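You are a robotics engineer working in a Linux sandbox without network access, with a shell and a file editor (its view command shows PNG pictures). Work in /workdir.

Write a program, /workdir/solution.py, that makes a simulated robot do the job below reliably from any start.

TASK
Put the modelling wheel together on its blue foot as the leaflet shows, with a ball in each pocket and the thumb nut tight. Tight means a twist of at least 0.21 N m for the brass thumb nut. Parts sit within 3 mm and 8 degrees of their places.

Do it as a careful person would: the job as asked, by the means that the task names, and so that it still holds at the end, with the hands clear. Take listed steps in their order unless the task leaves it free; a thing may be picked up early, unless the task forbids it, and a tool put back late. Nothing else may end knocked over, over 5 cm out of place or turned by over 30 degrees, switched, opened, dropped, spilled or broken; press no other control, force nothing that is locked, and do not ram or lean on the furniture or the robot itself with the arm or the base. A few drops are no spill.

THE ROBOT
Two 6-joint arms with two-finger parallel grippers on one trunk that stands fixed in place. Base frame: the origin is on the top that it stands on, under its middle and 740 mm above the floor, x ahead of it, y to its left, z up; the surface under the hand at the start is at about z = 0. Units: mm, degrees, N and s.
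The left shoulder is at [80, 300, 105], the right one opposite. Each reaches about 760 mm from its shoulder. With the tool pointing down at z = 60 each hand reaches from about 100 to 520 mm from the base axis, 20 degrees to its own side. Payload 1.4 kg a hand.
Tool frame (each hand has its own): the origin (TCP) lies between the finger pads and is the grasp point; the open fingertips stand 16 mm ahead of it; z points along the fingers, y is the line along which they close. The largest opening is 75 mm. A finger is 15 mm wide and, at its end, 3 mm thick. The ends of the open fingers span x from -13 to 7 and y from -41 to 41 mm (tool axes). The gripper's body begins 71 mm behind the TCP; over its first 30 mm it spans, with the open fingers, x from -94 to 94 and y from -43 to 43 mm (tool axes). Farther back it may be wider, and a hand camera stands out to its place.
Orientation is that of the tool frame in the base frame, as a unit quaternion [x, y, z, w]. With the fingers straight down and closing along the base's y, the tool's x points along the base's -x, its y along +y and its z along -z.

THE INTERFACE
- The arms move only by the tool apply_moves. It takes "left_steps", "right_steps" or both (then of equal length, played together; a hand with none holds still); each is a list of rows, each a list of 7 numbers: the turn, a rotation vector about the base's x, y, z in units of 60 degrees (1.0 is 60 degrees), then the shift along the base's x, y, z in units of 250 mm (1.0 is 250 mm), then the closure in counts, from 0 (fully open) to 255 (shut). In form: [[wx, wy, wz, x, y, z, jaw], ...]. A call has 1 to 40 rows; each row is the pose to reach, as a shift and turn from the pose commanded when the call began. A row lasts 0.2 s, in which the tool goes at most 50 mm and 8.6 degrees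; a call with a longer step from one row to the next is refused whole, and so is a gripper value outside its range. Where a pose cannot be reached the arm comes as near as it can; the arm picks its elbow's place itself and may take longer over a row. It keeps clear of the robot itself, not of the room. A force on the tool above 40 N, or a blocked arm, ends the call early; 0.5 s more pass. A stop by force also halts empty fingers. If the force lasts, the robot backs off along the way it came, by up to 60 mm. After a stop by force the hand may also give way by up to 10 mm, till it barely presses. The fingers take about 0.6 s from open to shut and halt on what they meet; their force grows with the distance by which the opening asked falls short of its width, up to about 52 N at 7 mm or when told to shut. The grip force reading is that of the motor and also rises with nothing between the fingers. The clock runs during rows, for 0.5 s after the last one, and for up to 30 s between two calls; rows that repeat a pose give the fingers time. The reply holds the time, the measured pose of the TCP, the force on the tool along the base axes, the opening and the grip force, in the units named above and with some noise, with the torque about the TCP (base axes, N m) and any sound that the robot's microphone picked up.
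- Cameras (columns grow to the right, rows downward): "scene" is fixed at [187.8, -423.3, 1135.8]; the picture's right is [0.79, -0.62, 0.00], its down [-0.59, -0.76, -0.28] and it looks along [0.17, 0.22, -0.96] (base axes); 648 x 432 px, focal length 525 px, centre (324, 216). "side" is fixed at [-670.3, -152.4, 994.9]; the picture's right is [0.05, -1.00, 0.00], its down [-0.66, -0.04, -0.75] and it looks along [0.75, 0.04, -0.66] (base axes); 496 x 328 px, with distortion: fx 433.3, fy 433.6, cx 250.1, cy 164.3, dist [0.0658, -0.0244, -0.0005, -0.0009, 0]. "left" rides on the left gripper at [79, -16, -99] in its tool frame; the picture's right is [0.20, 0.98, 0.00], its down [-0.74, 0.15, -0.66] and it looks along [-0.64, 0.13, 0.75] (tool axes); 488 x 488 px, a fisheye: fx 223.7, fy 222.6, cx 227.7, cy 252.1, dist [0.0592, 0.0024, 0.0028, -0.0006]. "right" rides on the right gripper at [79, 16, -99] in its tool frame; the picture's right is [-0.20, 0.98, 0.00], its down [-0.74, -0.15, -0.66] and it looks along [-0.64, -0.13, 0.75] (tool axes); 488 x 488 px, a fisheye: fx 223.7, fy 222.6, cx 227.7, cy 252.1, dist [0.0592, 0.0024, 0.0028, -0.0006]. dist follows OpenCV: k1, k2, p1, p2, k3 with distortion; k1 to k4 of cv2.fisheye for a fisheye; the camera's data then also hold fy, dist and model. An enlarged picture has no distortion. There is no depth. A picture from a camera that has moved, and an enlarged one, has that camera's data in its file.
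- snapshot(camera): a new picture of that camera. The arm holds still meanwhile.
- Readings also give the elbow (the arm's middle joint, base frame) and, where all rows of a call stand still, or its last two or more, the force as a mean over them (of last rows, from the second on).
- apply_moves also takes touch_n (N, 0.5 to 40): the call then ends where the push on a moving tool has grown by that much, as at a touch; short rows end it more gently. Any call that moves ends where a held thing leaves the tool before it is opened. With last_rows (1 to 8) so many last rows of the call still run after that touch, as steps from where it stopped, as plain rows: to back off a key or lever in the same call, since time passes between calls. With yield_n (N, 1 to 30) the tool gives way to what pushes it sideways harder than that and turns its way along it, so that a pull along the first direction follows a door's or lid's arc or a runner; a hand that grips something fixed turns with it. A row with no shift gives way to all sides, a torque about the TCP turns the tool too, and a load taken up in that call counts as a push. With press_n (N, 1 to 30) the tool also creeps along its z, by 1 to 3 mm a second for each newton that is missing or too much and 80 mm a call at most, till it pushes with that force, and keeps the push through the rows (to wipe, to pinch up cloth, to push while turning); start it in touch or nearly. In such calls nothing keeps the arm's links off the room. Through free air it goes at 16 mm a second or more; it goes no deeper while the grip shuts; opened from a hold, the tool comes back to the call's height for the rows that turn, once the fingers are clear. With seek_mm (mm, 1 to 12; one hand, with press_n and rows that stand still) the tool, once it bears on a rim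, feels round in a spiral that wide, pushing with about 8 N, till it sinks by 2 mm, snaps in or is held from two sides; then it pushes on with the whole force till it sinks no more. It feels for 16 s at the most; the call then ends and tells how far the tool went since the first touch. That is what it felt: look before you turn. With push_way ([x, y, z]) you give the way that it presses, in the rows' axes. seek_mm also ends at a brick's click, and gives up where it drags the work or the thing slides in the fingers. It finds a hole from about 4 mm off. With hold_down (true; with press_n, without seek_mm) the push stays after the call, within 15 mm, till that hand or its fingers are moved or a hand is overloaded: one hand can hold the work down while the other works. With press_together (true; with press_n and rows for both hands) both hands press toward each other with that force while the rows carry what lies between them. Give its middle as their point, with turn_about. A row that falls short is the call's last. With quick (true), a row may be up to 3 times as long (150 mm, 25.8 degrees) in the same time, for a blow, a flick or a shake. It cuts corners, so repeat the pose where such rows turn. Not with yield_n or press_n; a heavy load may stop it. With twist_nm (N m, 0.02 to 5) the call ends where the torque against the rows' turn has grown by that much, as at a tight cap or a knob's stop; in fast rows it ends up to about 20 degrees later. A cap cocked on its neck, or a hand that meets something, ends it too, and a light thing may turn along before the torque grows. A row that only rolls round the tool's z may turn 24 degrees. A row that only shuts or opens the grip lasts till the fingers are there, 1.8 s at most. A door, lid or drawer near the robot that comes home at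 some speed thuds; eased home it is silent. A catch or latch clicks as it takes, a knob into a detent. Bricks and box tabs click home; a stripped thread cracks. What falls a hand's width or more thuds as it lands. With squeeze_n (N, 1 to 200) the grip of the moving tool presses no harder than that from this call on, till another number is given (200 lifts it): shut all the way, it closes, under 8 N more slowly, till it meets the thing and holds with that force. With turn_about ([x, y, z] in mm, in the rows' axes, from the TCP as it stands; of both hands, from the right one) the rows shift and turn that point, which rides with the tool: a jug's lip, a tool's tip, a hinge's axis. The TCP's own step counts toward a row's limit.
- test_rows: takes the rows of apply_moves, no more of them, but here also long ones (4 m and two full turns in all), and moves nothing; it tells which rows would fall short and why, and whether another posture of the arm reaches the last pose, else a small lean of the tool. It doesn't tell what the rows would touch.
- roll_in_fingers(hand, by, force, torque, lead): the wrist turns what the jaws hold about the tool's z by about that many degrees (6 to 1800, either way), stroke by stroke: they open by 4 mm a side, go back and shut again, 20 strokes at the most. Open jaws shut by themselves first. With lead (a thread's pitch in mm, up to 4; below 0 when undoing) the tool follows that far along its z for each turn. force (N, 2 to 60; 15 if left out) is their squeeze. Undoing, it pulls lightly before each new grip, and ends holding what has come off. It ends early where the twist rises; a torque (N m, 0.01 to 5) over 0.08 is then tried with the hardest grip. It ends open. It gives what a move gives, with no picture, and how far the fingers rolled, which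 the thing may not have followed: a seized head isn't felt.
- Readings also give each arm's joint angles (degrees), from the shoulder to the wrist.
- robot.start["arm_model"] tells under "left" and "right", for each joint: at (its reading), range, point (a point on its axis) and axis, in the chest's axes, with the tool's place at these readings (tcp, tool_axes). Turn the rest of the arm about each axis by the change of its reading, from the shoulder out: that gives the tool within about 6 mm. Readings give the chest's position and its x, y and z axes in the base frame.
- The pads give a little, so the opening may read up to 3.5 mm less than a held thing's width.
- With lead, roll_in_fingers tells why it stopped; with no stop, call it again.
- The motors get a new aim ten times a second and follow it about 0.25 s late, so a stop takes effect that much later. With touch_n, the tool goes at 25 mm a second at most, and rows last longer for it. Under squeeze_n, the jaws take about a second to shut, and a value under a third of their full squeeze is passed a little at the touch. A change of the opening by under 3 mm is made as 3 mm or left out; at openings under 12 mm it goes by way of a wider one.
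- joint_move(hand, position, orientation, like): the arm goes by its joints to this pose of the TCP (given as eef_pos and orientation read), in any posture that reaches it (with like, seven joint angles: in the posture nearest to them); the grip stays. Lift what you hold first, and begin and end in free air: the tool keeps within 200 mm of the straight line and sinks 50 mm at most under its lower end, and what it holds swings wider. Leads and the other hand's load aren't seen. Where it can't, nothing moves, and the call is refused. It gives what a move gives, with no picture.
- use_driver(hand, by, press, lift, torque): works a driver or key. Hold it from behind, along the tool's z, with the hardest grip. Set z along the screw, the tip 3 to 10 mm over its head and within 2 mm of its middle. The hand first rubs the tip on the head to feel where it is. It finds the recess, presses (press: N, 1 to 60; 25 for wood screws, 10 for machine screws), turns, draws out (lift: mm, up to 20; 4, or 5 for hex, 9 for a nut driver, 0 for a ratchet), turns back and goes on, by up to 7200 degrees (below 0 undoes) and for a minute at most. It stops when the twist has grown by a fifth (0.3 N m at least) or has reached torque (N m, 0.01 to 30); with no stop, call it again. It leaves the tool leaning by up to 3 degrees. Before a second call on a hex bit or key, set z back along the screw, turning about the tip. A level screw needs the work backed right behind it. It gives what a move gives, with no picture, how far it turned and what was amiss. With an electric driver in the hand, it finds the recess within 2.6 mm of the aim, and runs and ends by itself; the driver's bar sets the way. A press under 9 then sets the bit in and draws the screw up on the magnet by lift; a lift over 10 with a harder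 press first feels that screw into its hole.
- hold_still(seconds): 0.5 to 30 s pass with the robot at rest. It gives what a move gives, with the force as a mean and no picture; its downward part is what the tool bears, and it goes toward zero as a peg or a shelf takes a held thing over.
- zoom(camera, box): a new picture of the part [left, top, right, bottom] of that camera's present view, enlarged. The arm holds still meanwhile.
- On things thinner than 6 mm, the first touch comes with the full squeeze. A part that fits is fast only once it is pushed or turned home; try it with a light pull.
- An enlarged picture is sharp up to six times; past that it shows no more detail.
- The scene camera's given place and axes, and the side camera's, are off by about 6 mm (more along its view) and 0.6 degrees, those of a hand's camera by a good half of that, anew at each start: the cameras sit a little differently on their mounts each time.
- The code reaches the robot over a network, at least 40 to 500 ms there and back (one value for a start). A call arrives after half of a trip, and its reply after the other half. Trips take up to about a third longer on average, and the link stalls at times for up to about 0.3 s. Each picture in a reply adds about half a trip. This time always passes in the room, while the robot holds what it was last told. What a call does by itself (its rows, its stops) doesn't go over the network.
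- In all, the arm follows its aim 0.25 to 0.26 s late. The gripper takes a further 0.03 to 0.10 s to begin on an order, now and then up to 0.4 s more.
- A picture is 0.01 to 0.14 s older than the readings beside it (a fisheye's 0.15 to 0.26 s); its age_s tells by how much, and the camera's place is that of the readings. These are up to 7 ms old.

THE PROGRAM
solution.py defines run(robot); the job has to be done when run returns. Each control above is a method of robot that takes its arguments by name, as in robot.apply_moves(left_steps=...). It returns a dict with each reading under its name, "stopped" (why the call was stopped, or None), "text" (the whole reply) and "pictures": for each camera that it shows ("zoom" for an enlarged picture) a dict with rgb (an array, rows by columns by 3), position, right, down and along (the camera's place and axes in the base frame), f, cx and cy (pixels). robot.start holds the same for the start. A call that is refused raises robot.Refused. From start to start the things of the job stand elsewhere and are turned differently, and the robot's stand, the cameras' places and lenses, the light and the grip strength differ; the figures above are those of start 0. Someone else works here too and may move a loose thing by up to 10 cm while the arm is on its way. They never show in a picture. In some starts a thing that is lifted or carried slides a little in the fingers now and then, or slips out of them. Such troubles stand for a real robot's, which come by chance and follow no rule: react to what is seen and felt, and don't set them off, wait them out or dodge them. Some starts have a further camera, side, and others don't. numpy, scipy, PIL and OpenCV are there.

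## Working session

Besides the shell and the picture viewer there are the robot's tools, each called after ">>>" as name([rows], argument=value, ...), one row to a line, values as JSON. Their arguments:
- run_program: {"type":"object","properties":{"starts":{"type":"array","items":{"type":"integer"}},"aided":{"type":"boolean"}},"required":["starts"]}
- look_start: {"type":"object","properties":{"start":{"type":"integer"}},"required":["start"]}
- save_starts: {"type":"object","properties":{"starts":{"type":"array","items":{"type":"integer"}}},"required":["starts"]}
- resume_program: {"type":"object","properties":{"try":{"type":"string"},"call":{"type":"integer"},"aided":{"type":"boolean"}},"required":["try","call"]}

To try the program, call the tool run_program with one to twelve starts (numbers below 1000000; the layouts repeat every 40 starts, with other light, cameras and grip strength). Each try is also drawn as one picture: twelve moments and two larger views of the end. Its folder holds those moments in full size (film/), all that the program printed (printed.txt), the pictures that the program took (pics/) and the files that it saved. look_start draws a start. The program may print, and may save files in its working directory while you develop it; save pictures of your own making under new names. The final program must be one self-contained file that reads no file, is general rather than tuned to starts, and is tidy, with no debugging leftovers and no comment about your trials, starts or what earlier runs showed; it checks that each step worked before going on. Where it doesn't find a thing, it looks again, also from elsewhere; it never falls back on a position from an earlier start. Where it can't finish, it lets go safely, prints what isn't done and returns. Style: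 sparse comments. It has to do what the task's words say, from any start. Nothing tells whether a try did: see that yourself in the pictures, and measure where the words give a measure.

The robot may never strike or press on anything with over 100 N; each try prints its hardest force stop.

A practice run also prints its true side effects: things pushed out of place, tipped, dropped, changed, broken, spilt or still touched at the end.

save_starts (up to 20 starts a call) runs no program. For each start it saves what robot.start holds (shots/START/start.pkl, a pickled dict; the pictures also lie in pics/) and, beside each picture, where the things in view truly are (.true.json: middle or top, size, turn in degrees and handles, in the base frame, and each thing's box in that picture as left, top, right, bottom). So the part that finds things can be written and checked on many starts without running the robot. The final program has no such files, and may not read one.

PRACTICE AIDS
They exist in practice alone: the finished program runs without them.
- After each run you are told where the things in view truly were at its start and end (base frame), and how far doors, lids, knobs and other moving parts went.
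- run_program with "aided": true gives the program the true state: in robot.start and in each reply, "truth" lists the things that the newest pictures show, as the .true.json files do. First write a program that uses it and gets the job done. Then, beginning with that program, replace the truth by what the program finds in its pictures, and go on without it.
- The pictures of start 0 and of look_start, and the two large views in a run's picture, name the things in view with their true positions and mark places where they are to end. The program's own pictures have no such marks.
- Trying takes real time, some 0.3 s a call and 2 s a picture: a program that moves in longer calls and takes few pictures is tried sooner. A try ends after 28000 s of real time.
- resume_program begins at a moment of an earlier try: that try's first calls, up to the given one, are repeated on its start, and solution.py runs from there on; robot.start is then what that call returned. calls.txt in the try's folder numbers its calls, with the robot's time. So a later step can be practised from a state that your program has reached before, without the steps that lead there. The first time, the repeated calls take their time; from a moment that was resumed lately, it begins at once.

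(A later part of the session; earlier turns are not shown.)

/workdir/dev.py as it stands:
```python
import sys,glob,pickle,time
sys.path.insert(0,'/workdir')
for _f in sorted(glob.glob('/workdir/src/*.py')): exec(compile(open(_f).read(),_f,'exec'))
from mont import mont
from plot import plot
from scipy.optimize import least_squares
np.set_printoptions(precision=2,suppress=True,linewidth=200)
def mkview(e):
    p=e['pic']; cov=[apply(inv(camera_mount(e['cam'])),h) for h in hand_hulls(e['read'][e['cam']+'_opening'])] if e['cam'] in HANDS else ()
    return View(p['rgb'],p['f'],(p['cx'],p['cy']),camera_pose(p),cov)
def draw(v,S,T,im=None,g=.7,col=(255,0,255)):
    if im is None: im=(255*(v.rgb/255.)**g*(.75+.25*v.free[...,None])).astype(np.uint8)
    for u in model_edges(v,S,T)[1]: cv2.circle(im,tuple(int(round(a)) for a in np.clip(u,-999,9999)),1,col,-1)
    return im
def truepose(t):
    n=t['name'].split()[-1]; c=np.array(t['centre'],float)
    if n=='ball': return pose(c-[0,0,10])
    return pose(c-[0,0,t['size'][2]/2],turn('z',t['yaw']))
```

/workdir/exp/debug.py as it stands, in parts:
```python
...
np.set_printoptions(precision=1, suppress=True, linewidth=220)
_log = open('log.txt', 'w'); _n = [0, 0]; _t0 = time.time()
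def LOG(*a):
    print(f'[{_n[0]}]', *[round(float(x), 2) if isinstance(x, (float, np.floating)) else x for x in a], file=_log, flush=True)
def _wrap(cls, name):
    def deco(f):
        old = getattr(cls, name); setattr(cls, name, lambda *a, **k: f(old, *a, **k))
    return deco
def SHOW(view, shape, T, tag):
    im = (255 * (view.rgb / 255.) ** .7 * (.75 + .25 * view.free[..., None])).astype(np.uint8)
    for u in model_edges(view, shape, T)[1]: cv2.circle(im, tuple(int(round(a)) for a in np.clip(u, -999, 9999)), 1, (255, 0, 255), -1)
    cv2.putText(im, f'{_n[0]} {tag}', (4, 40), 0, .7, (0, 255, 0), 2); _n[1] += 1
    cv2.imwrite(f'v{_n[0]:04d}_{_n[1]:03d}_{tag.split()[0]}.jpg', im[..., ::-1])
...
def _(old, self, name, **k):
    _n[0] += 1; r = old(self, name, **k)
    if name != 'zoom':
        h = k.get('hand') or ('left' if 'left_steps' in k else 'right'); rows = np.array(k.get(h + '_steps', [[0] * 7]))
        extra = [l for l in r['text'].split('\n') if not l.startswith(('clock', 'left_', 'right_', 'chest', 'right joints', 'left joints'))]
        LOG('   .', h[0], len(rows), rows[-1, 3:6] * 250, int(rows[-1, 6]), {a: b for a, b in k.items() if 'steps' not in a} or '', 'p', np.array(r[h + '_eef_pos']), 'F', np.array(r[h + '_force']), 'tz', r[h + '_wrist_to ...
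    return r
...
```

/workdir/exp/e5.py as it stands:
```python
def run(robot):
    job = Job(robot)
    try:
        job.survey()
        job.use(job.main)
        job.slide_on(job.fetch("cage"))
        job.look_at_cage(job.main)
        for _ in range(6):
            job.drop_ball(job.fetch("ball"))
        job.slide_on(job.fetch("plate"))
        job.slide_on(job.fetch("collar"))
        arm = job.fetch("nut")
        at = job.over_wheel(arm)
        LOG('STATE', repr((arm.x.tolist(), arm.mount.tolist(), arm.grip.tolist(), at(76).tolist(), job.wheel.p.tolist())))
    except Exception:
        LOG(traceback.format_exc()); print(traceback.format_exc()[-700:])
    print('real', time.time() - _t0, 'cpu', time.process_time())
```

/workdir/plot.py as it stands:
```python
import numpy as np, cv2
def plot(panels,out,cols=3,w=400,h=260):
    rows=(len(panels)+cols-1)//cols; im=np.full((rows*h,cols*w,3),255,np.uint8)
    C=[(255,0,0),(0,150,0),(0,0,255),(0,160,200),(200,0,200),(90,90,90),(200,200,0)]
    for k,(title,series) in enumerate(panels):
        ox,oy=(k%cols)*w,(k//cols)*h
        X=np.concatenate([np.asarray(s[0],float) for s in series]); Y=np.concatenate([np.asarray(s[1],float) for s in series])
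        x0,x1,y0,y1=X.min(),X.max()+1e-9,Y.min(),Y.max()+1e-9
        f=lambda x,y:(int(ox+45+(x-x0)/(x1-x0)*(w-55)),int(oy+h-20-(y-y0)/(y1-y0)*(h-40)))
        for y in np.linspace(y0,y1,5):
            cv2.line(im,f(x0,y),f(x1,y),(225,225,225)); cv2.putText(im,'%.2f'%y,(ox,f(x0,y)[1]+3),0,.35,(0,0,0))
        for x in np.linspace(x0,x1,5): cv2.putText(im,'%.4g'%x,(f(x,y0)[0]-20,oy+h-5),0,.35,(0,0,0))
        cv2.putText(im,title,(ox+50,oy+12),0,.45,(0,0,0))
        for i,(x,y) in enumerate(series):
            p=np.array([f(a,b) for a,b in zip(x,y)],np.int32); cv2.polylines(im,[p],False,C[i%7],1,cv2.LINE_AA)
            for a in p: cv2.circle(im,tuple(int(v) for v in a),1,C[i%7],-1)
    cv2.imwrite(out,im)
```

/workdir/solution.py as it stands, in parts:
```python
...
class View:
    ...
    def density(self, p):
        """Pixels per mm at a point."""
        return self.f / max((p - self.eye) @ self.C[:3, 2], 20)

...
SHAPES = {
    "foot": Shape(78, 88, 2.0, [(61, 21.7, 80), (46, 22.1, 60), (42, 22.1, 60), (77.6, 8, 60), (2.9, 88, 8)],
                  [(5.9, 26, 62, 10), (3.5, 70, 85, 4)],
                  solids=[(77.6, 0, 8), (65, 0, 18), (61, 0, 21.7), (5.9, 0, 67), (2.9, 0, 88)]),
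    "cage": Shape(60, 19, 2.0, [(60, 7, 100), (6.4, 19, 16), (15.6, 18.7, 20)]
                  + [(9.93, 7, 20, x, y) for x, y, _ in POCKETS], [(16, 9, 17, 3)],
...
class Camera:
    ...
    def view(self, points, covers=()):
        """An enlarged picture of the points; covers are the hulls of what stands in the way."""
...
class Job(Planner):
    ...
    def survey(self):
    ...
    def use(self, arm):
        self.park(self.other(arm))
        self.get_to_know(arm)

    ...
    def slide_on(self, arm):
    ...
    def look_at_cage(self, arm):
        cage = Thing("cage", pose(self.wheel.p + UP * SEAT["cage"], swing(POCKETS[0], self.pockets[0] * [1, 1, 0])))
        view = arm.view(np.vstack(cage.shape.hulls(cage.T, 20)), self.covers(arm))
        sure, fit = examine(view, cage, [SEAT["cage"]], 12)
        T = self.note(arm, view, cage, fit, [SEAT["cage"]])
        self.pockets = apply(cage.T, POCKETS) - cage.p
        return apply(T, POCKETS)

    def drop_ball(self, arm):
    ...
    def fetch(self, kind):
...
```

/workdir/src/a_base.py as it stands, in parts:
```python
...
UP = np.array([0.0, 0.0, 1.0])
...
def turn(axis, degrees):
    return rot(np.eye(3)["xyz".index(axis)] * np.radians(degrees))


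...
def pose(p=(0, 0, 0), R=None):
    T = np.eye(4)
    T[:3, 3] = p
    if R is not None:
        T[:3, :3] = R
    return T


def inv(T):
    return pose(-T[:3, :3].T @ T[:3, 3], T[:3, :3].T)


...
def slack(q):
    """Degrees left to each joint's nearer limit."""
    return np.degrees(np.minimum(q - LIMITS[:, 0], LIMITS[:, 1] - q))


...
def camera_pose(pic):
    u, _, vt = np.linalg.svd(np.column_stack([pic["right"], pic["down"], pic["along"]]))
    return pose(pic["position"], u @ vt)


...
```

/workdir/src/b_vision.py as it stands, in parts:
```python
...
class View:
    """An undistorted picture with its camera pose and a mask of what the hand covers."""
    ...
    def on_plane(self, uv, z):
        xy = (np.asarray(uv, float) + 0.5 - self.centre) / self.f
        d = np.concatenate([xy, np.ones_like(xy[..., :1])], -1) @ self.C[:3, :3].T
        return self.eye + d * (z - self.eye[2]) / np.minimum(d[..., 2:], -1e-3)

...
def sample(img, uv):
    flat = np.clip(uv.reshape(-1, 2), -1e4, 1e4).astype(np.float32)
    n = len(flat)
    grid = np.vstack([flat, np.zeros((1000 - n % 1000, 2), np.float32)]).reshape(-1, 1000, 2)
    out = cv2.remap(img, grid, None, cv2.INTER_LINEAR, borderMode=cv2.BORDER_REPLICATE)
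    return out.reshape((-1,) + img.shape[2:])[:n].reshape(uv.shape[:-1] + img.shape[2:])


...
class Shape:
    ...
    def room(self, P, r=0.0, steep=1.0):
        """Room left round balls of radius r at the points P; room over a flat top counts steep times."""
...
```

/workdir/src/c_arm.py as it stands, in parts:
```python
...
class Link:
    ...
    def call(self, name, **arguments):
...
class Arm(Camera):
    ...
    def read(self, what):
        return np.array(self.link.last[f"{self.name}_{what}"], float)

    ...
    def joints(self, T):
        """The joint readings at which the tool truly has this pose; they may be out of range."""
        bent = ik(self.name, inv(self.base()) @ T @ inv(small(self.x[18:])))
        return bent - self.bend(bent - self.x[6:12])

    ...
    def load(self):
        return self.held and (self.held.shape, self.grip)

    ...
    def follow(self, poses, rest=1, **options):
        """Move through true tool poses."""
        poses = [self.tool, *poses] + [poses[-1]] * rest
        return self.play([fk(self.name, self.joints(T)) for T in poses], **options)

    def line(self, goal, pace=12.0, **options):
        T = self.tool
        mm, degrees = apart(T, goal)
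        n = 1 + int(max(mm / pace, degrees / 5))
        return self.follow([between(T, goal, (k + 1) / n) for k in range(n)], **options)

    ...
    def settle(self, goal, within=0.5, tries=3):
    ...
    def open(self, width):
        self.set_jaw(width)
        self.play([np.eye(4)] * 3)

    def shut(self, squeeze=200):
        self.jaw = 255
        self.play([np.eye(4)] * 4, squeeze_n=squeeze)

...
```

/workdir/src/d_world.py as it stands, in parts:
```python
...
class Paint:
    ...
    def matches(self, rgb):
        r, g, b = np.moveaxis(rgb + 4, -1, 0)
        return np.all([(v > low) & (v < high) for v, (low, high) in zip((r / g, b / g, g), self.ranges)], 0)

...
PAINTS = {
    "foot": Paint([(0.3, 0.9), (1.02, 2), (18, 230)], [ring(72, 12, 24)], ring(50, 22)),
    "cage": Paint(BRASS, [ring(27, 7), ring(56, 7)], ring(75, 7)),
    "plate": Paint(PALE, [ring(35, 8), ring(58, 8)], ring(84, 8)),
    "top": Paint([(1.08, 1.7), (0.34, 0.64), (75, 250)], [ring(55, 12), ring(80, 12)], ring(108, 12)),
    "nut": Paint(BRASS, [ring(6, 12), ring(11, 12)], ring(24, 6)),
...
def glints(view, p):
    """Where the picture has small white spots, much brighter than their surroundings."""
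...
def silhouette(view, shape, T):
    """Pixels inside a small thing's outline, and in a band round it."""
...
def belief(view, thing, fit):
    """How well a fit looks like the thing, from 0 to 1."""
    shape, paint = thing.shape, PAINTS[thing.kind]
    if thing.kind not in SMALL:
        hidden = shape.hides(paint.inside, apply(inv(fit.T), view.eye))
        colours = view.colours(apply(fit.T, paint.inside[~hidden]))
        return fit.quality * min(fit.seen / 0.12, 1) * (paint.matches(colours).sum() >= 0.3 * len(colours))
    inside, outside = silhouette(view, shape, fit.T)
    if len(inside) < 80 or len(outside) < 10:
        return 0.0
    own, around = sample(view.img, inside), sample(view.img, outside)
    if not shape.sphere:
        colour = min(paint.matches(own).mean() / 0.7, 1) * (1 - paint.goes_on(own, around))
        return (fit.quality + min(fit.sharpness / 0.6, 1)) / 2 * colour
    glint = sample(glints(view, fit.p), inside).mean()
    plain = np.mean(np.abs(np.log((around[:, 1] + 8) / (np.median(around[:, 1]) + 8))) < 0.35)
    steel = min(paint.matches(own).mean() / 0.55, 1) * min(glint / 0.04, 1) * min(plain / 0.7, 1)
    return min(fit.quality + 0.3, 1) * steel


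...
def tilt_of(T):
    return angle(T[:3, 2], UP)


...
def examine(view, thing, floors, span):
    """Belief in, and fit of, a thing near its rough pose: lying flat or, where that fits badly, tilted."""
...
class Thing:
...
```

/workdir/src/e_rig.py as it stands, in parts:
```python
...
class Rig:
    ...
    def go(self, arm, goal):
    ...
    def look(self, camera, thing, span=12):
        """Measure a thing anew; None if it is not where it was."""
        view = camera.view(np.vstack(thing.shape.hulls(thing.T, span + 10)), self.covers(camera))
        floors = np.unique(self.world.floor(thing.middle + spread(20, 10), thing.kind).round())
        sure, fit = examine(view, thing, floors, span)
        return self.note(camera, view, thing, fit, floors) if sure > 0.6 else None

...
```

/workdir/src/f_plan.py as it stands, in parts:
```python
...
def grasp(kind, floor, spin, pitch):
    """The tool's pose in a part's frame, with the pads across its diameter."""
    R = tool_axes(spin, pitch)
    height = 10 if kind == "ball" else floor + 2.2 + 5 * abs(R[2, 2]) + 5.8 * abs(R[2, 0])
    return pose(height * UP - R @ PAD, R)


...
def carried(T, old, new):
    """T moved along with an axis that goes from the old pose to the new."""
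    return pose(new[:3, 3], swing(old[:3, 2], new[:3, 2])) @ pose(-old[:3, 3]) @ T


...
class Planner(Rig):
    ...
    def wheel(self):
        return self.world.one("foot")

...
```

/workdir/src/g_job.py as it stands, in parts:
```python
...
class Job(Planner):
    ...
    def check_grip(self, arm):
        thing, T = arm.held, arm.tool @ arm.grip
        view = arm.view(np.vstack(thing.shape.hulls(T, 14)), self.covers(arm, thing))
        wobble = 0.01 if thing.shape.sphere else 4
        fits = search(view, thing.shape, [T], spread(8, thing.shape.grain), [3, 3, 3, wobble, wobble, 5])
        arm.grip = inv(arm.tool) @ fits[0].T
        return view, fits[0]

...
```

View /workdir/runs/009_start9/film.png

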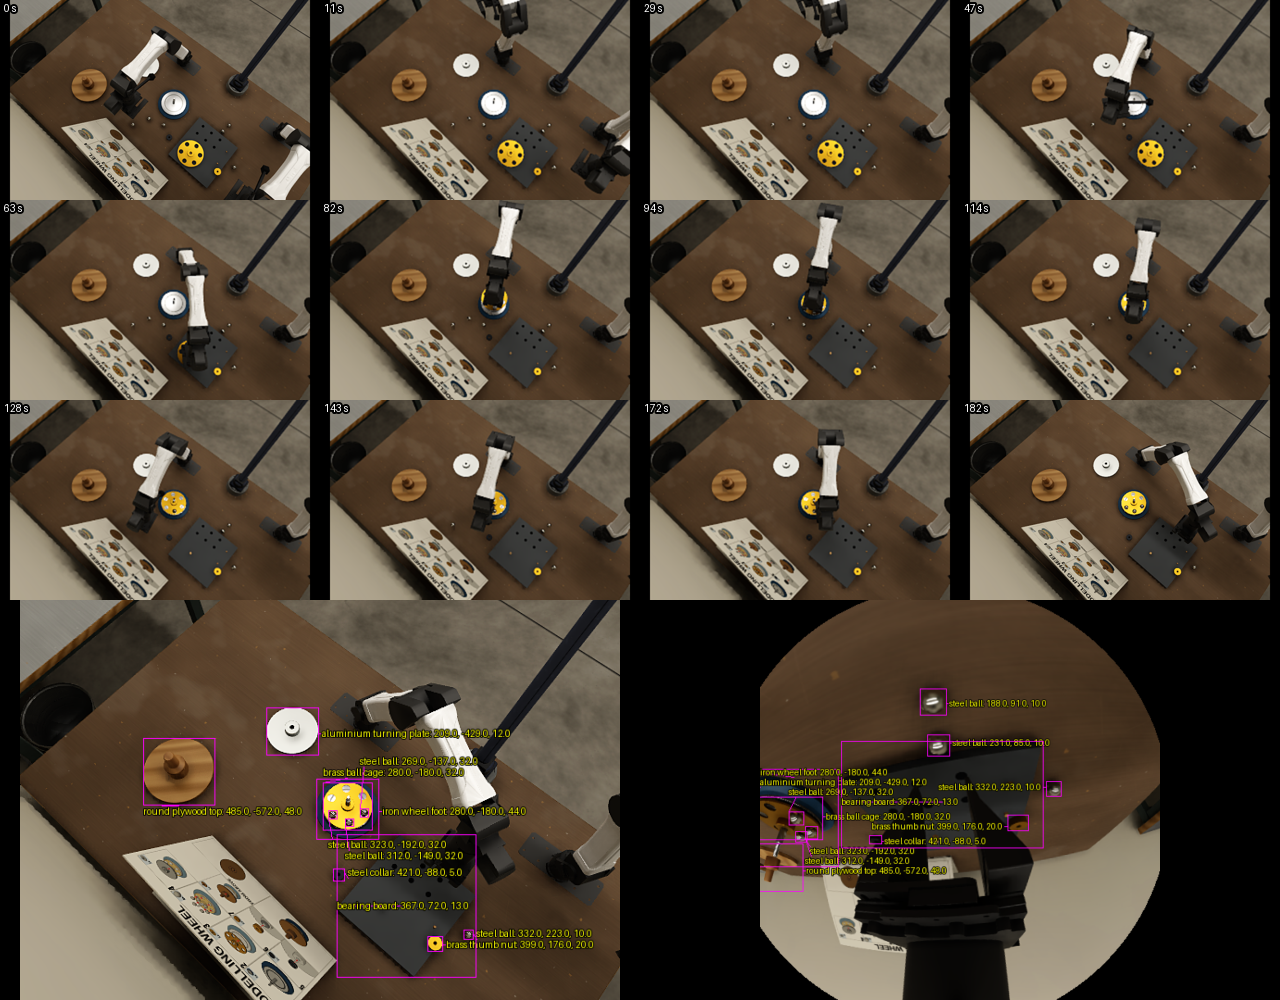

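```bash
cd /workdir && ls runs/009_start9/pics | tail -4; cat mont.py | head -20; python3 mont.py /tmp/m.png 4 0.62 $(ls runs/009_start9/pics/*.png | tail -1) runs/009_start9/v0041* runs/009_start9/v0047* runs/009_start9/v0058* runs/009_start9/v0063* runs/009_start9/v0094* runs/009_start9/v0116* runs/009_start9/v0122*
```

```text
146_zoom.json
146_zoom.png
149_zoom.json
149_zoom.png
import sys
from PIL import Image, ImageDraw
def mont(files, out, cols=2, scale=1.0, label=True):
    ims=[Image.open(f).convert('RGB') if isinstance(f,str) else Image.fromarray(f) for f in files]
    w=max(i.width for i in ims); h=max(i.height for i in ims)
    w=int(w*scale); h=int(h*scale)
    rows=(len(ims)+cols-1)//cols
    M=Image.new('RGB',(w*cols,h*rows))
    for k,i in enumerate(ims):
        j=i.resize((int(i.width*scale),int(i.height*scale)),Image.LANCZOS)
        if label and isinstance(files[k],str): ImageDraw.Draw(j).text((3,3),'/'.join(files[k].split('/')[-3:]),fill=(255,255,0))
        M.paste(j,((k%cols)*w,(k//cols)*h))
    M.save(out)
if __name__=='__main__':
    mont(sys.argv[4:],sys.argv[1],int(sys.argv[2]),float(sys.argv[3]))
```

View /tmp/m.png

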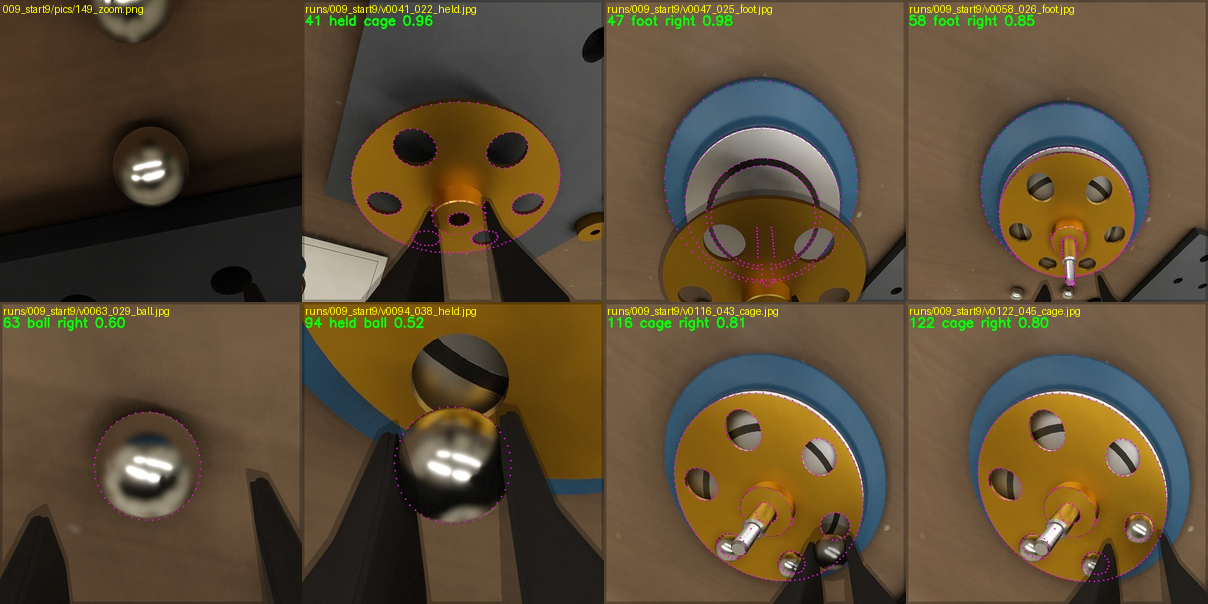

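```bash
cd /workdir && cat > /tmp/t.py <<'EOF'
exec(open('/workdir/dev.py').read())
import json
j=json.load(open('runs/009_start9/pics/149_zoom.json')); print(j)
rgb=cv2.imread('runs/009_start9/pics/149_zoom.png')[...,::-1].copy()
v=View(rgb,j['f'],(j['cx'],j['cy']),camera_pose(j))
p=v.on_plane([243,268],10+9)-[0,0,10]
th=Thing('ball',pose(p)); s,fit=examine(v,th,[9],16); print(s,fit.quality,fit.seen,fit.p-p)
inside,outside=silhouette(v,th.shape,fit.T); own,around=sample(v.img,inside),sample(v.img,outside)
print(PAINTS['ball'].matches(own).mean(), sample(glints(v,fit.p),inside).mean(), np.mean(np.abs(np.log((around[:,1]+8)/(np.median(around[:,1])+8)))<.35))
EOF
python3 /tmp/t.py
```

```text
{'position': [126.5, 107.9, 151.7], 'right': [0.2413, 0.9658, 0.0948], 'down': [0.5368, -0.2142, 0.8161], 'along': [0.8085, -0.1461, -0.5701], 'f': 1005.7, 'cx': 292.5, 'cy': 623.4, 'age_s': 0.187}
0.5520833333333333 0.5833333333333334 1.0 [-0.82  0.45 -0.11]
0.5755208333333334 0.12590027 0.4375
```

```bash
cd /workdir && python3 - <<'EOF'
s=open('src/d_world.py').read()
s=s.replace('''    steel = min(paint.matches(own).mean() / 0.55, 1) * min(glint / 0.04, 1) * min(plain / 0.7, 1)
    return min(fit.quality + 0.3, 1) * steel
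''','''    close = view.density(fit.p) > 2.5
    steel = min(paint.matches(own).mean() / (0.25 if close else 0.55), 1) * min(glint / 0.04, 1)
    return min(fit.quality + 0.3, 1) * steel * min(plain / 0.7 + close, 1)
''')
open('src/d_world.py','w').write(s)
s=open('exp/debug.py').read()
s=s.replace("_n = [0, 0]","_n = [0, 0, 0]").replace("    if name != 'zoom':\n","    _n[2] += name == 'zoom'\n    if name != 'zoom':\n")
s+='''import io, zlib, base64
class _P(pickle.Pickler):
    def persistent_id(self, o):
        if isinstance(o, type) and globals().get(o.__name__) is o and o.__module__ == Job.__module__: return 'c' + o.__name__
        if o is self.robot: return 'r'
        if isinstance(o, np.ndarray) and o.dtype == np.uint8 and o.ndim == 3: return 'z' + repr(o.shape)
        for k, v in SHAPES.items():
            if v is o: return 's' + k
class _U(pickle.Unpickler):
    def persistent_load(self, s):
        return globals()[s[1:]] if s[0] == 'c' else self.robot if s == 'r' else SHAPES[s[1:]] if s[0] == 's' else np.zeros(eval(s[1:]), np.uint8)
def SAVE(job, tag='', **extra):
    b = io.BytesIO(); p = _P(b); p.robot = job.link.robot; job.extra = extra; p.dump(job)
    open(f'ck_{_n[0]}.pkl', 'wb').write(zlib.compress(b.getvalue())); LOG('CHECKPOINT', tag)
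def LOAD(robot, data):
    u = _U(io.BytesIO(zlib.decompress(base64.b64decode(data)))); u.robot = robot; job = u.load()
    job.link.last.update({k: v for k, v in robot.start.items() if k != 'pictures'}); _n[0] = CK_CALL
    return job
_views = open('views.pkl', 'wb')
@_wrap(Camera, 'view')
def _(old, self, *a, **k):
    v = old(self, *a, **k); v.index = _n[2] - 1; v.call = _n[0]; v.cam = self.name
    return v
def REC(view, what, **k):
    pickle.dump(dict(k, what=what, index=view.index, call=view.call, cam=view.cam, f=view.f, centre=view.centre, C=view.C, covers=[np.float32(c) for c in view.covers]), _views); _views.flush()
_examine = examine
def examine(view, thing, floors, span):
    r = _examine(view, thing, floors, span)
    if sys._getframe(1).f_code.co_name != 'detect':
        REC(view, 'examine', kind=thing.kind, T=thing.T, floors=floors, span=span, sure=r[0])
        if r[0] < 0.7:
            LOG('WEAK', thing.kind, r[0], r[1] and r[1].quality, r[1] and r[1].seen); SHOW(view, thing.shape, r[1].T if r[1] else thing.T, f'weak {thing.kind} {r[0]:.2f}')
    return r
import sys
'''
open('exp/debug.py','w').write(s)
open('exp/e5.py','w').write('''def run(robot):
    job = Job(robot)
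    try:
        job.survey()
        job.use(job.main)
        job.slide_on(job.fetch("cage"))
        job.look_at_cage(job.main)
        for _ in range(6):
            job.drop_ball(job.fetch("ball"))
        for kind in ("plate", "collar"):
            arm = job.fetch(kind); SAVE(job, kind)
            job.slide_on(arm)
        arm = job.fetch("nut"); SAVE(job, 'nut')
    except Exception:
        LOG(traceback.format_exc()); print(traceback.format_exc()[-300:])
    print('real', time.time() - _t0, 'cpu', time.process_time())
''')
open('build.sh','w').write('''#!/bin/bash
# build.sh exp/eN.py [runs/NNN_startS call]  -> solution.py (dev build, optionally with an embedded checkpoint)
cat src/*.py exp/debug.py > solution.py
if [ -n "$2" ]; then echo "CK_CALL = $3; CK = '$(base64 -w0 $2/ck_$3.pkl)'" >> solution.py; else echo "CK = None" >> solution.py; fi
cat $1 >> solution.py
''')
EOF
chmod +x build.sh; ./build.sh exp/e5.py; python3 -m py_compile solution.py
```

```text
(no output)
```

>>> run_program(starts=[9,1,8], aided=true)

```text
start 9: the program ran to its end; ended at 276 s after 187 calls; force stops 0; side effects: tt plate is still touched; picture: runs/010_start9/film.png
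truly, at the start (base frame, mm): brass ball cage middle [415.0, 35.0, 24.0], turned -90.0 degrees; steel ball middle [231.0, 85.0, 10.0], turned 150.0 degrees; steel ball middle [188.0, 91.0, 10.0], turned -2.0 degrees; steel ball middle [332.0, 223.0, 10.0], turned 51.0 degrees; steel ball middle [416.0, -222.0, 10.0], turned 103.0 degrees; steel ball middle [393.0, -147.0, 10.0], turned -170.0 degrees; steel ball middle [489.0, -261.0, 10.0], turned -45.0 degrees; aluminium turning plate middle [209.0, -429.0, 12.0], turned 67.0 degrees; steel collar middle [421.0, -88.0, 5.0], turned 1.0 degrees; round plywood top middle [485.0, -572.0, 48.0], turned 139.0 degrees; brass thumb nut middle [399.0, 176.0, 20.0], turned 124.0 degrees; iron wheel foot middle [280.0, -180.0, 44.0], turned -90.0 degrees; bearing board middle [368.0, 72.0, 13.0], turned -90.0 degrees; leaflet middle [657.0, -179.0, 133.0], turned -93.0 degrees
truly, at the end (base frame, mm): brass ball cage middle [281.0, -180.0, 32.0], turned -105.0 degrees; steel ball middle [292.0, -223.0, 32.0], turned -175.0 degrees; steel ball middle [238.0, -168.0, 32.0], turned -2.0 degrees; steel ball middle [250.0, -211.0, 32.0], turned 26.0 degrees; steel ball middle [323.0, -192.0, 32.0], turned 114.0 degrees; steel ball middle [311.0, -149.0, 32.0], turned -167.0 degrees; steel ball middle [269.0, -137.0, 32.0], turned 0.0 degrees; aluminium turning plate middle [280.0, -179.0, 115.0], turned 142.0 degrees; steel collar middle [421.0, -88.0, 5.0], turned 1.0 degrees; round plywood top middle [485.0, -572.0, 48.0], turned 139.0 degrees; brass thumb nut middle [399.0, 176.0, 20.0], turned 124.0 degrees; iron wheel foot middle [280.0, -180.0, 44.0], turned -90.0 degrees; bearing board middle [367.0, 72.0, 13.0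], turned -90.0 degrees; leaflet middle [657.0, -179.0, 133.0], turned -93.0 degrees; clay slip tub middle [260.0, 880.0, 54.0], turned -90.0 degrees
 wheel) @ inv(arm.grip)
           ~~~~~~~^^^^^^^^^^^^^^^^^^^^^^^^^^^^^^^^^^^^^^^^^^^^^^^^^^^^^
  File "solution.py", line 1281, in carried
    return pose(new[:3, 3], swing(old[:3, 2], new[:3, 2])) @ pose(-old[:3, 3]) @ T
                ~~~^^^^^^^
TypeError: 'NoneType' object is not subscriptable

real 209.7460741996765 cpu 42.15276152

start 1: the program ran to its end; ended at 209 s after 117 calls; force stops 0; side effects: none; picture: runs/010_start1/film.png
truly, at the start (base frame, mm): brass ball cage middle [421.0, -109.0, 24.0], turned -170.0 degrees; steel ball middle [417.0, 8.0, 24.0], turned 20.0 degrees; steel ball middle [318.0, -116.0, 24.0], turned 162.0 degrees; steel ball middle [437.0, -339.0, 10.0], turned -139.0 degrees; steel ball middle [425.0, -222.0, 10.0], turned 167.0 degrees; steel ball middle [244.0, -19.0, 10.0], turned 57.0 degrees; steel ball middle [437.0, 71.0, 24.0], turned -34.0 degrees; aluminium turning plate middle [252.0, -473.0, 12.0], turned 62.0 degrees; steel collar middle [196.0, 174.0, 5.0], turned 154.0 degrees; round plywood top middle [334.0, -690.0, 48.0], turned 86.0 degrees; brass thumb nut middle [217.0, -138.0, 6.0], turned -95.0 degrees; iron wheel foot middle [280.0, -280.0, 44.0], turned -90.0 degrees; leaflet middle [615.0, -350.0, 133.0], turned -88.0 degrees; bearing board middle [372.0, -29.0, 13.0], turned -92.0 degrees
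truly, at the end (base frame, mm): brass ball cage middle [280.0, -280.0, 32.0], turned 180.0 degrees; steel ball middle [417.0, 8.0, 24.0], turned 20.0 degrees; steel ball middle [318.0, -302.0, 32.0], turned 130.0 degrees; steel ball middle [280.0, -236.0, 32.0], turned -124.0 degrees; steel ball middle [319.0, -258.0, 32.0], turned -180.0 degrees; steel ball middle [244.0, -19.0, 10.0], turned 57.0 degrees; steel ball middle [437.0, 71.0, 24.0], turned -34.0 degrees; aluminium turning plate middle [252.0, -473.0, 12.0], turned 62.0 degrees; steel collar middle [196.0, 174.0, 5.0], turned 154.0 degrees; round plywood top middle [334.0, -690.0, 48.0], turned 86.0 degrees; brass thumb nut middle [217.0, -138.0, 6.0], turned -95.0 degrees; bearing board middle [372.0, -29.0, 13.0], turned -92.0 degrees; iron wheel foot middle [280.0, -280.0, 44.0], turned -90.0 degrees; clay slip tub middle [260.0, 780.0, 54.0], turned -90.0 degrees
"solution.py", line 1647, in run
    job.drop_ball(job.fetch("ball"))
                  ~~~~~~~~~^^^^^^^^
  File "solution.py", line 1549, in fetch
    arm = self.take(thing)
  File "solution.py", line 1430, in take
    raise Trouble(f"the {thing.kind} is gone")
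<run_path>.Trouble: the ball is gone

real 153.7266960144043 cpu 34.3655518

start 8: the program ran to its end; ended at 333 s after 243 calls; force stops 0; side effects: tt nut is still touched; picture: runs/010_start8/film.png
truly, at the start (base frame, mm): brass ball cage middle [367.0, 5.0, 24.0], turned -86.0 degrees; steel ball middle [156.0, -76.0, 10.0], turned 84.0 degrees; steel ball middle [451.0, -159.0, 10.0], turned 172.0 degrees; steel ball middle [281.0, -108.0, 10.0], turned -41.0 degrees; steel ball middle [244.0, 199.0, 10.0], turned 70.0 degrees; steel ball middle [405.0, -174.0, 10.0], turned 63.0 degrees; steel ball middle [428.0, -228.0, 10.0], turned 156.0 degrees; aluminium turning plate middle [251.0, -431.0, 12.0], turned -59.0 degrees; steel collar middle [344.0, -178.0, 5.0], turned 73.0 degrees; round plywood top middle [388.0, -710.0, 48.0], turned 52.0 degrees; brass thumb nut middle [232.0, 57.0, 20.0], turned -65.0 degrees; iron wheel foot middle [230.0, -230.0, 44.0], turned -90.0 degrees; leaflet middle [596.0, -149.0, 133.0], turned -94.0 degrees; bearing board middle [316.0, 39.0, 13.0], turned -86.0 degrees
truly, at the end (base frame, mm): brass ball cage middle [230.0, -230.0, 32.0], turned -135.0 degrees; steel ball middle [241.0, -188.0, 32.0], turned 66.0 degrees; steel ball middle [220.0, -272.0, 32.0], turned 64.0 degrees; steel ball middle [273.0, -218.0, 32.0], turned -71.0 degrees; steel ball middle [188.0, -241.0, 32.0], turned 9.0 degrees; steel ball middle [261.0, -261.0, 32.0], turned 88.0 degrees; steel ball middle [199.0, -199.0, 32.0], turned 170.0 degrees; aluminium turning plate middle [230.0, -230.0, 54.0], turned -4.0 degrees; steel collar middle [230.0, -230.0, 71.0], turned 73.0 degrees; round plywood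 top middle [388.0, -710.0, 48.0], turned 52.0 degrees; brass thumb nut middle [231.0, 57.0, 48.0], turned -65.0 degrees; bearing board middle [316.0, 39.0, 13.0], turned -86.0 degrees; iron wheel foot middle [230.0, -230.0, 44.0], turned -90.0 degrees; lid middle [210.0, 830.0, 106.0], turned -90.0 degrees; clay slip tub middle [210.0, 830.0, 54.0], turned -90.0 degrees; leaflet middle [596.0, -149.0, 133.0], turned -94.0 degrees
real 254.50406050682068 cpu 47.489351757
```

```bash
cd /workdir; grep -h "WEAK\|CHECKP\|TROUBLE" runs/010_start*/log.txt; awk -F'[][]' '$2>=180' runs/010_start8/log.txt | grep -v "^\[.*\]    \. r 2 " | cut -c1-170 | sed -n 1,60p; python3 mont.py /tmp/m.png 4 0.62 runs/010_start*/v*weak* $(ls runs/010_start8/v*.jpg | tail -14 | grep "foot\|held" | head -8)
```

```text
[117] WEAK ball 0.12 0.21 1.0
[117] TROUBLE the ball is gone
[172] WEAK cage 0.61 0.61 0.6
[179] WEAK cage 0.63 0.63 0.68
[188] CHECKPOINT plate
[214] CHECKPOINT collar
[243] CHECKPOINT nut
[150] WEAK cage 0.69 0.69 0.73
[176] WEAK cage 0.63 0.63 0.69
[184] CHECKPOINT plate
[186] WEAK foot 0.48 0.48 0.28
[180]    . r 14 [  64.8 -180.6   -2. ] 65  p [ 254.2 -423.9   78.9] F [ 0.2 -0.1 -0.3] tz 0.01 w 56.0 t 257.4 
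[181] note right plate q 0.94 seen 0.98 shift [ 3.1  2.6 -1. ] tilt 0.35 mark [ 259.9 -428.    -0.1] local [ 1.5  1.4 -0.3] 0.08
[182]    . r 5 [  2.8   1.8 -37.3] 65  p [ 256.4 -423.    42.4] F [-0.2 -0.3  1.6] tz 0.0 w 56.0 t 259.3 
[183] note right plate q 0.93 seen 0.92 shift [ 1.   2.7 -0.1] tilt 0.27 mark [ 260.9 -426.6   -0.1] local [0.7 1.6 0.1] 0.09
[185]    . r 4 [  0.1  -0.3 -14.8] 65 {'touch_n': 10} p [ 256.8 -420.8   26.4] F [-0.3  0.1  0.7] tz 0.02 w 56.0 t 262.0 
[186]    . r 3 [0. 0. 0.] 255 {'squeeze_n': 200} p [ 257.  -421.    25.6] F [ 1.1 -1.3  1.8] tz 0.0 w 39.5 t 263.5 
[187]    . r 5 [ 0.1  0.1 30.1] 255  p [ 257.  -421.2   53.3] F [ 1.  -0.2 -3.7] tz 0.0 w 39.5 t 265.1 
[188] grip plate q 0.95 seen 0.79 b 0.95 d [ 0.4  0.1 -0.9] [-0.1 -0.1  0. ]
[188] CHECKPOINT plate
[189]    . r 17 [-27.2 190.1  71.8] 255  p [ 229.6 -230.7  127.4] F [ 0.7  0.7 -3. ] tz 0.0 w 39.5 t 269.5 
[190] note right foot q 1.0 seen 0.28 shift [ 0.1 -1.  -0.2] tilt 0.18 mark [ 240.  -225.7   -0. ] local [ 0.1 -0.1  0. ] 0.0
[191] grip plate q 0.97 seen 0.78 b 0.97 d [-0.  -0.1 -0. ] [-0.1 -0.1  0. ]
[193]    . r 4 [-0.3 -0.3 -8.3] 255  p [ 229.8 -231.7  117.6] F [ 0.9  0.4 -3.1] tz 0.02 w 39.5 t 272.4 
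[194] note right foot q 0.75 seen 0.28 shift [-0.2 -1.2  0.1] tilt 0.03 mark [ 239.9 -226.3   -0. ] local [-0.1 -0.6  0.1] 0.01
[198]    . r 4 [-0.4  0.4 -7. ] 255 {'touch_n': 7} p [ 229.4 -233.1  109.4] F [-0.1  0.9 -3. ] tz -0.03 w 39.5 t 277.4 
[198] lower 83 [-0.1 -0.2  1.2]
[199]    . r 6 [  0.    0.1 -14.2] 255 {'touch_n': 7} p [ 229.3 -233.5   94.5] F [ 0.8 -0.2 -2.7] tz -0.01 w 39.5 t 279.2 
[199] lower 70 [-0.1 -0.6 -0.6]
[200]    . r 4 [ 0.1  0.5 -7.3] 255 {'touch_n': 7} p [ 229.1 -232.6   87.1] F [-0.2  0.1 -2.5] tz -0.01 w 39.5 t 280.6 
[200] lower 62 [-0.3  0.4 -0. ]
[201]    . r 7 [  0.2  -0.4 -17. ] 255 {'touch_n': 7} p [ 229.8 -233.    70.4] F [-0.2  0.8 -3.2] tz 0.0 w 39.5 t 282.6 
[201] lower 45.0 [ 0.5 -0.   0.3]
[202]    . r 3 [-0.5 -0.  -3.8] 255 {'touch_n': 7} p [ 229.7 -232.5   67.3] F [-0.2  0.  -0.2] tz 0.01 w 39.5 t 283.8 
[202] lower 41.5 [0.4 0.6 0.6]
[204]    . r 6 [ 0.2  0.1 50. ] 92  p [ 229.7 -231.9  115.4] F [-0.7 -0.2 -1.7] tz -0.02 w 48.3 t 286.8 
[205] note right foot q 0.79 seen 0.96 shift [ 0.6  0.  -0.1] tilt 0.24 mark [ 240.3 -226.5   -0. ] local [ 0.1  0.2 -0. ] 0.07
[205] PLAN collar [ 354.6 -174.3   -0. ] right 0.09 (0, 8) 44 [ 21.5  17.7  18.5 -40.4  -2.4  -3.2] cpu 1.02
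[206]    . r 8 [114.4  49.  -48.3] 105  p [ 342.7 -185.4   68.4] F [-1.1 -0.3  0.3] tz -0.01 w 44.4 t 290.5 
[207] note right collar q 0.89 seen 1.0 shift [-0.7  1.5  0.2] tilt 0.04 mark [ 354.3 -174.2    0. ] local [-0.5  1.2  0.1] 0.0
[208]    . r 5 [  0.7   3.9 -41.7] 105  p [ 343.9 -180.4   28.4] F [-0.5 -0.7 -0.1] tz -0.01 w 44.4 t 292.4 
[209] note right collar q 0.87 seen 1.0 shift [-1.   0.9 -0.1] tilt 0.08 mark [ 354.1 -174.2    0. ] local [-0.8  0.7 -0. ] 0.01
[211]    . r 3 [ 0.3 -0.8 -8.6] 105 {'touch_n': 10} p [ 343.2 -181.8   17.5] F [-0.3  0.   1.1] tz 0.01 w 44.4 t 294.9 
[212]    . r 3 [0. 0. 0.] 255 {'squeeze_n': 200} p [ 342.8 -181.8   17.3] F [-0.2 -0.9  0.3] tz -0.01 w 26.6 t 296.4 
[213]    . r 5 [ 0.1  0.  30.1] 255  p [ 343.2 -182.8   45.7] F [ 1.2  0.5 -0.3] tz 0.01 w 26.6 t 298.0 
[214] grip collar q 0.96 seen 0.61 b 0.98 d [-0.4 -0.3  0.7] [ 0.1 -0.2 -0. ]
[214] CHECKPOINT collar
[215]    . r 12 [-114.5  -50.3   72.4] 255  p [ 230.1 -232.7  118.7] F [ 1.2  0.5 -0.3] tz 0.0 w 26.6 t 301.3 
[216] note right foot q 0.84 seen 0.84 shift [ 0.2 -0.1 -0.6] tilt 0.24 mark [ 240.1 -227.    -0.1] local [-0.1 -0.  -0.3] 0.06
[217] grip collar q 0.95 seen 0.61 b 0.97 d [-0.1 -0.   0.1] [ 0.1 -0.  -0. ]
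[219]    . r 4 [ 0.5 -0.4 -8.5] 255  p [ 227.7 -233.7  110.9] F [0.  0.3 0. ] tz 0.0 w 26.6 t 304.2 
[220] note right foot q 0.85 seen 0.79 shift [-0.2  0.5 -0.5] tilt 0.12 mark [ 240.  -226.9   -0.2] local [-0.3  0.3 -0.2] 0.01
[224]    . r 4 [-0.3 -0.1 -7.1] 255 {'touch_n': 7} p [ 228.2 -232.9  102.7] F [-0.5  0.7 -0.9] tz 0.01 w 26.6 t 309.1 
[224] lower 83 [-0.1 -0.   1.9]
[225]    . r 6 [  0.   -0.  -14.9] 255 {'touch_n': 7} p [ 228.4 -232.4   88.5] F [0.2 0.2 0.3] tz 0.0 w 26.6 t 310.9 
[225] lower 70.0 [0.2 0.6 0.7]
[226]    . r 3 [-0.2 -0.5 -4.2] 255 {'touch_n': 7} p [ 228.7 -233.1   83.2] F [ 0.6 -0.9  4.2] tz 0.0 w 26.6 t 312.1 
[226] lower 66.5 [ 0.5 -0.1 -1.1]
[228]    . r 6 [ 0.2  0.1 50. ] 133  p [ 228.4 -233.5  131.7] F [-0.8 -0.7  0.4] tz 0.02 w 35.7 t 315.1 
[229] note right foot q 0.82 seen 0.98 shift [-0. -0. -0.] tilt 0.37 mark [ 239.3 -226.8   -0. ] local [ 0.4 -0.1 -0.1] 0.14
[229] PLAN nut [241.5  60.6  14. ] right 0.09 (0.5, 8) 46.6 [ 61.4  33.2  -7.8 -29.8  -1.3   6.7] cpu 1.01
[230]    . r 13 [  8.6 277.1 -49.2] 97  p [237.5  43.4  84.6] F [-1.7 -0.5  0. ] tz -0.02 w 46.5 t 319.8 
[231] note right nut q 0.91 seen 1.0 shift [-0.  -0.8 -0.1] tilt 0.06 mark [241.8  60.5  14. ] local [ 0.  -0.6 -0. ] 0.01
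[232]    . r 5 [ -0.7  -0.4 -39.6] 97  p [236.5  44.7  45.1] F [ 0.5 -0.4  0.3] tz 0.0 w 46.5 t 321.7 
[233] note right nut q 0.94 seen 1.0 shift [ 0.4 -0.5 -0.1] tilt 0.06 mark [241.9  60.4  14. ] local [ 0.3 -0.4 -0.1] 0.01
[237]    . r 4 [ -0.6  -1.2 -13. ] 97 {'touch_n': 10} p [236.9  43.2  34.8] F [-0.9  0.1 -0.7] tz 0.03 w 46.5 t 326.5 
[241]    . r 3 [0. 0. 0.] 255 {'squeeze_n': 200} p [237.6  43.4  31.7] F [-0.3 -0.5 -0.4] tz 0.0 w 29.4 t 331.0 
[242]    . r 5 [ 0.1 -0.1 30. ] 255  p [238.6  43.5  60.4] F [-0.6 -1.2 -1.2] tz 0.0 w 29.4 t 332.6 
[243] grip nut q 0.93 seen 0.68 b 0.97 d [ 0.5 -0.1 -0.9] [ 0.  0. -0.]
[243] CHECKPOINT nut
```

View /tmp/m.png

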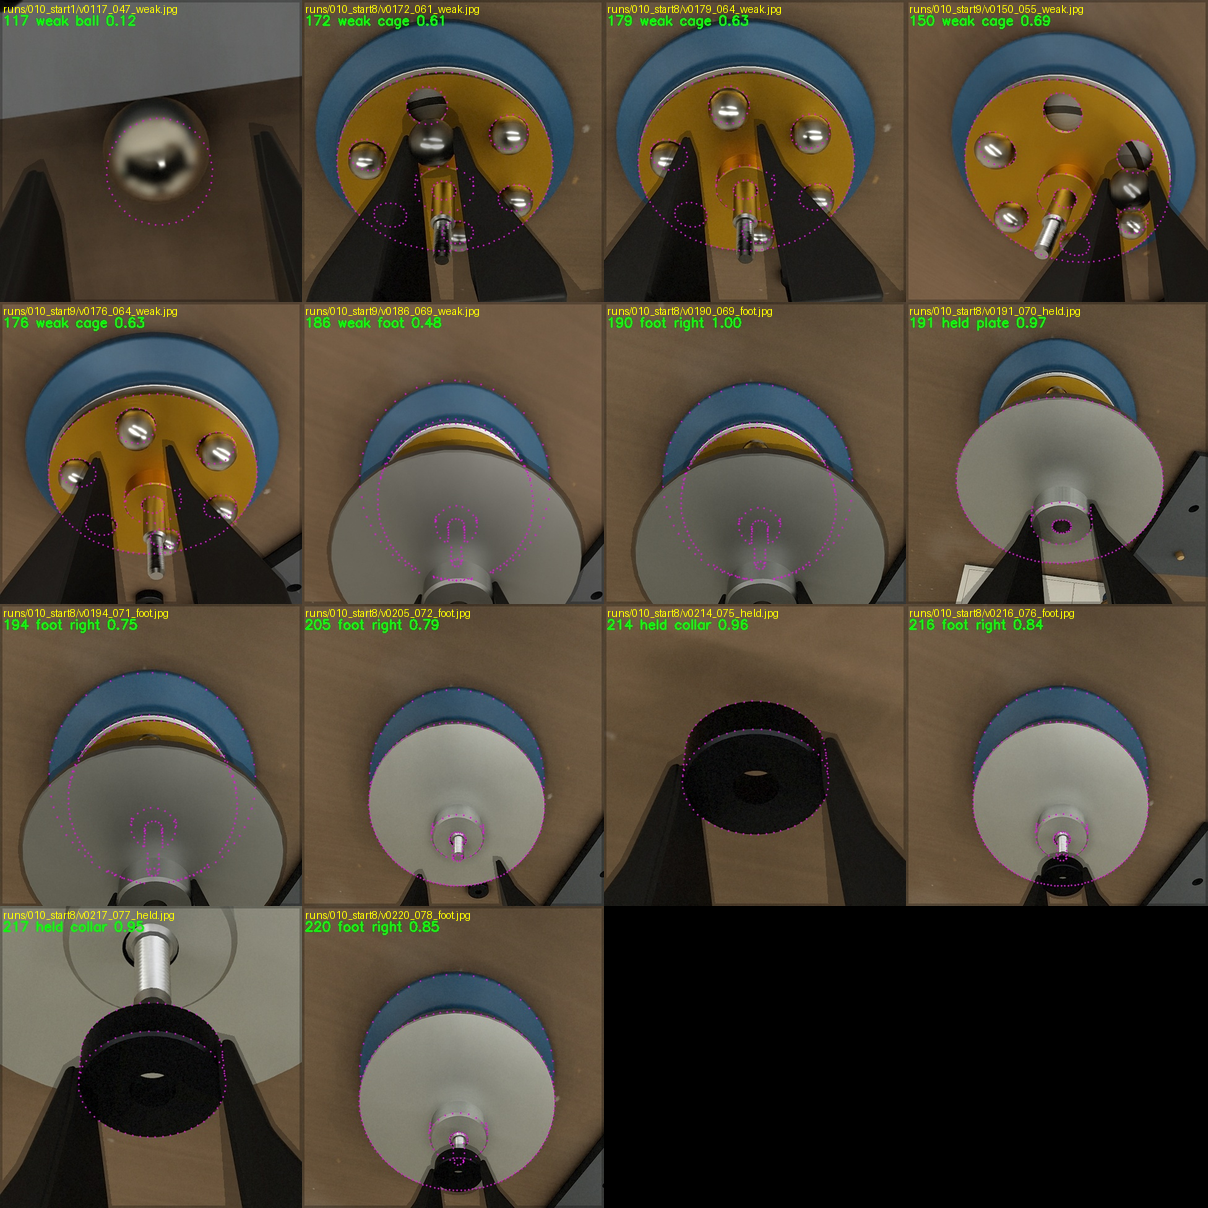

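```bash
cd /workdir
cat > exp/e6.py <<'EOF'
def run(robot):
    job = LOAD(robot, CK); arm = job.main
    try:
        def arc(W, grip, z):
            spins = np.arange(360, -361, -8)
            Ts = [W @ pose(UP * z, turn('z', a)) @ inv(grip) for a in spins]
            qs = [arm.joints(T) for T in Ts]
            ok = (job.room(arm, qs, 40, steep=4).min(1) > 5) & np.array([slack(q).min() > 3 for q in qs])
            return max(np.split(spins, np.flatnonzero(~ok)), key=len)[1:]
        spins = arc(pose(job.wheel.p), arm.grip, 88)
        LOG('arc', spins[0], spins[-1])
        job.go(arm, arm.joints(pose(job.wheel.p + UP * 100, turn('z', spins[0])) @ inv(arm.grip)))
        W = job.look(arm, job.wheel); W = carried(pose(), pose(), W)
        job.check_grip(arm)
        at = lambda z, a, g=None: W @ pose(UP * z, turn('z', a)) @ inv(arm.grip if g is None else g)
        arm.line(at(91, spins[0]), 4)
        W = job.look(arm, job.wheel, 6); W = carried(pose(), pose(), W)
        arm.settle(at(90.5, spins[0]))
        def where(tag):
            N = inv(W) @ arm.tool @ arm.grip
            LOG('AT', tag, N[:3, 3], tilt_of(N))
        def truth():
            r = job.link.call('zoom', camera='right', box=[150, 150, 350, 350])
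            LOG('TRUTH', [(t['name'][-4:], t['centre'], t['yaw'], t['tilt'], {k: v for k, v in t.items() if k not in ('name', 'centre', 'yaw', 'tilt', 'size', 'box')}) for t in r['truth'] if t['name'][-4:] in (' nut', 'foot')])
        for z in (88, 86.5, 85, 84):
            s = arm.line(at(z, spins[0]), 2, touch_n=7); where(z)
            if s or arm.read('force')[2] > 5: break
        truth(); SAVE(job, 'on tip', W=W, spins=spins)
        z = (inv(W) @ arm.tool @ arm.grip)[2, 3]
        arm.follow([at(z + (a - spins[0]) / 360 * 1.25, a) for a in spins[1:]], twist_nm=0.25); where('turned'); truth()
        arm.open(38); where('open'); truth()
        arm.grip = inv(grasp('nut', 1.5, 0, 0))
        z -= 0.8
        for n in range(24):
            spins = arc(W, arm.grip, z)
            arm.follow([at(z, a) for a in spins[-1::-3]] + [at(z, spins[0])], quick=True)
            arm.settle(at(z, spins[0]), 1.0, 2)
            arm.shut(14); where('shut')
            s = arm.follow([at(z + (a - spins[0]) / 360 * 1.25, a) for a in spins[1:]], twist_nm=0.15); where('turned')
            arm.open(38); truth()
            z -= (spins[0] - spins[-1]) / 360 * 1.25
            z = max(z, 76)
            if s: break
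        SAVE(job, 'run down', W=W, spins=spins, z=z)
    except Exception:
        LOG(traceback.format_exc()); print(traceback.format_exc()[-300:])
    print('real', time.time() - _t0, 'cpu', time.process_time())
EOF
./build.sh exp/e6.py runs/010_start8 243; tail -2 runs/010_start8/calls.txt | cut -c1-200
```

```text
242 332.6 s apply_moves
243 332.7 s zoom
```

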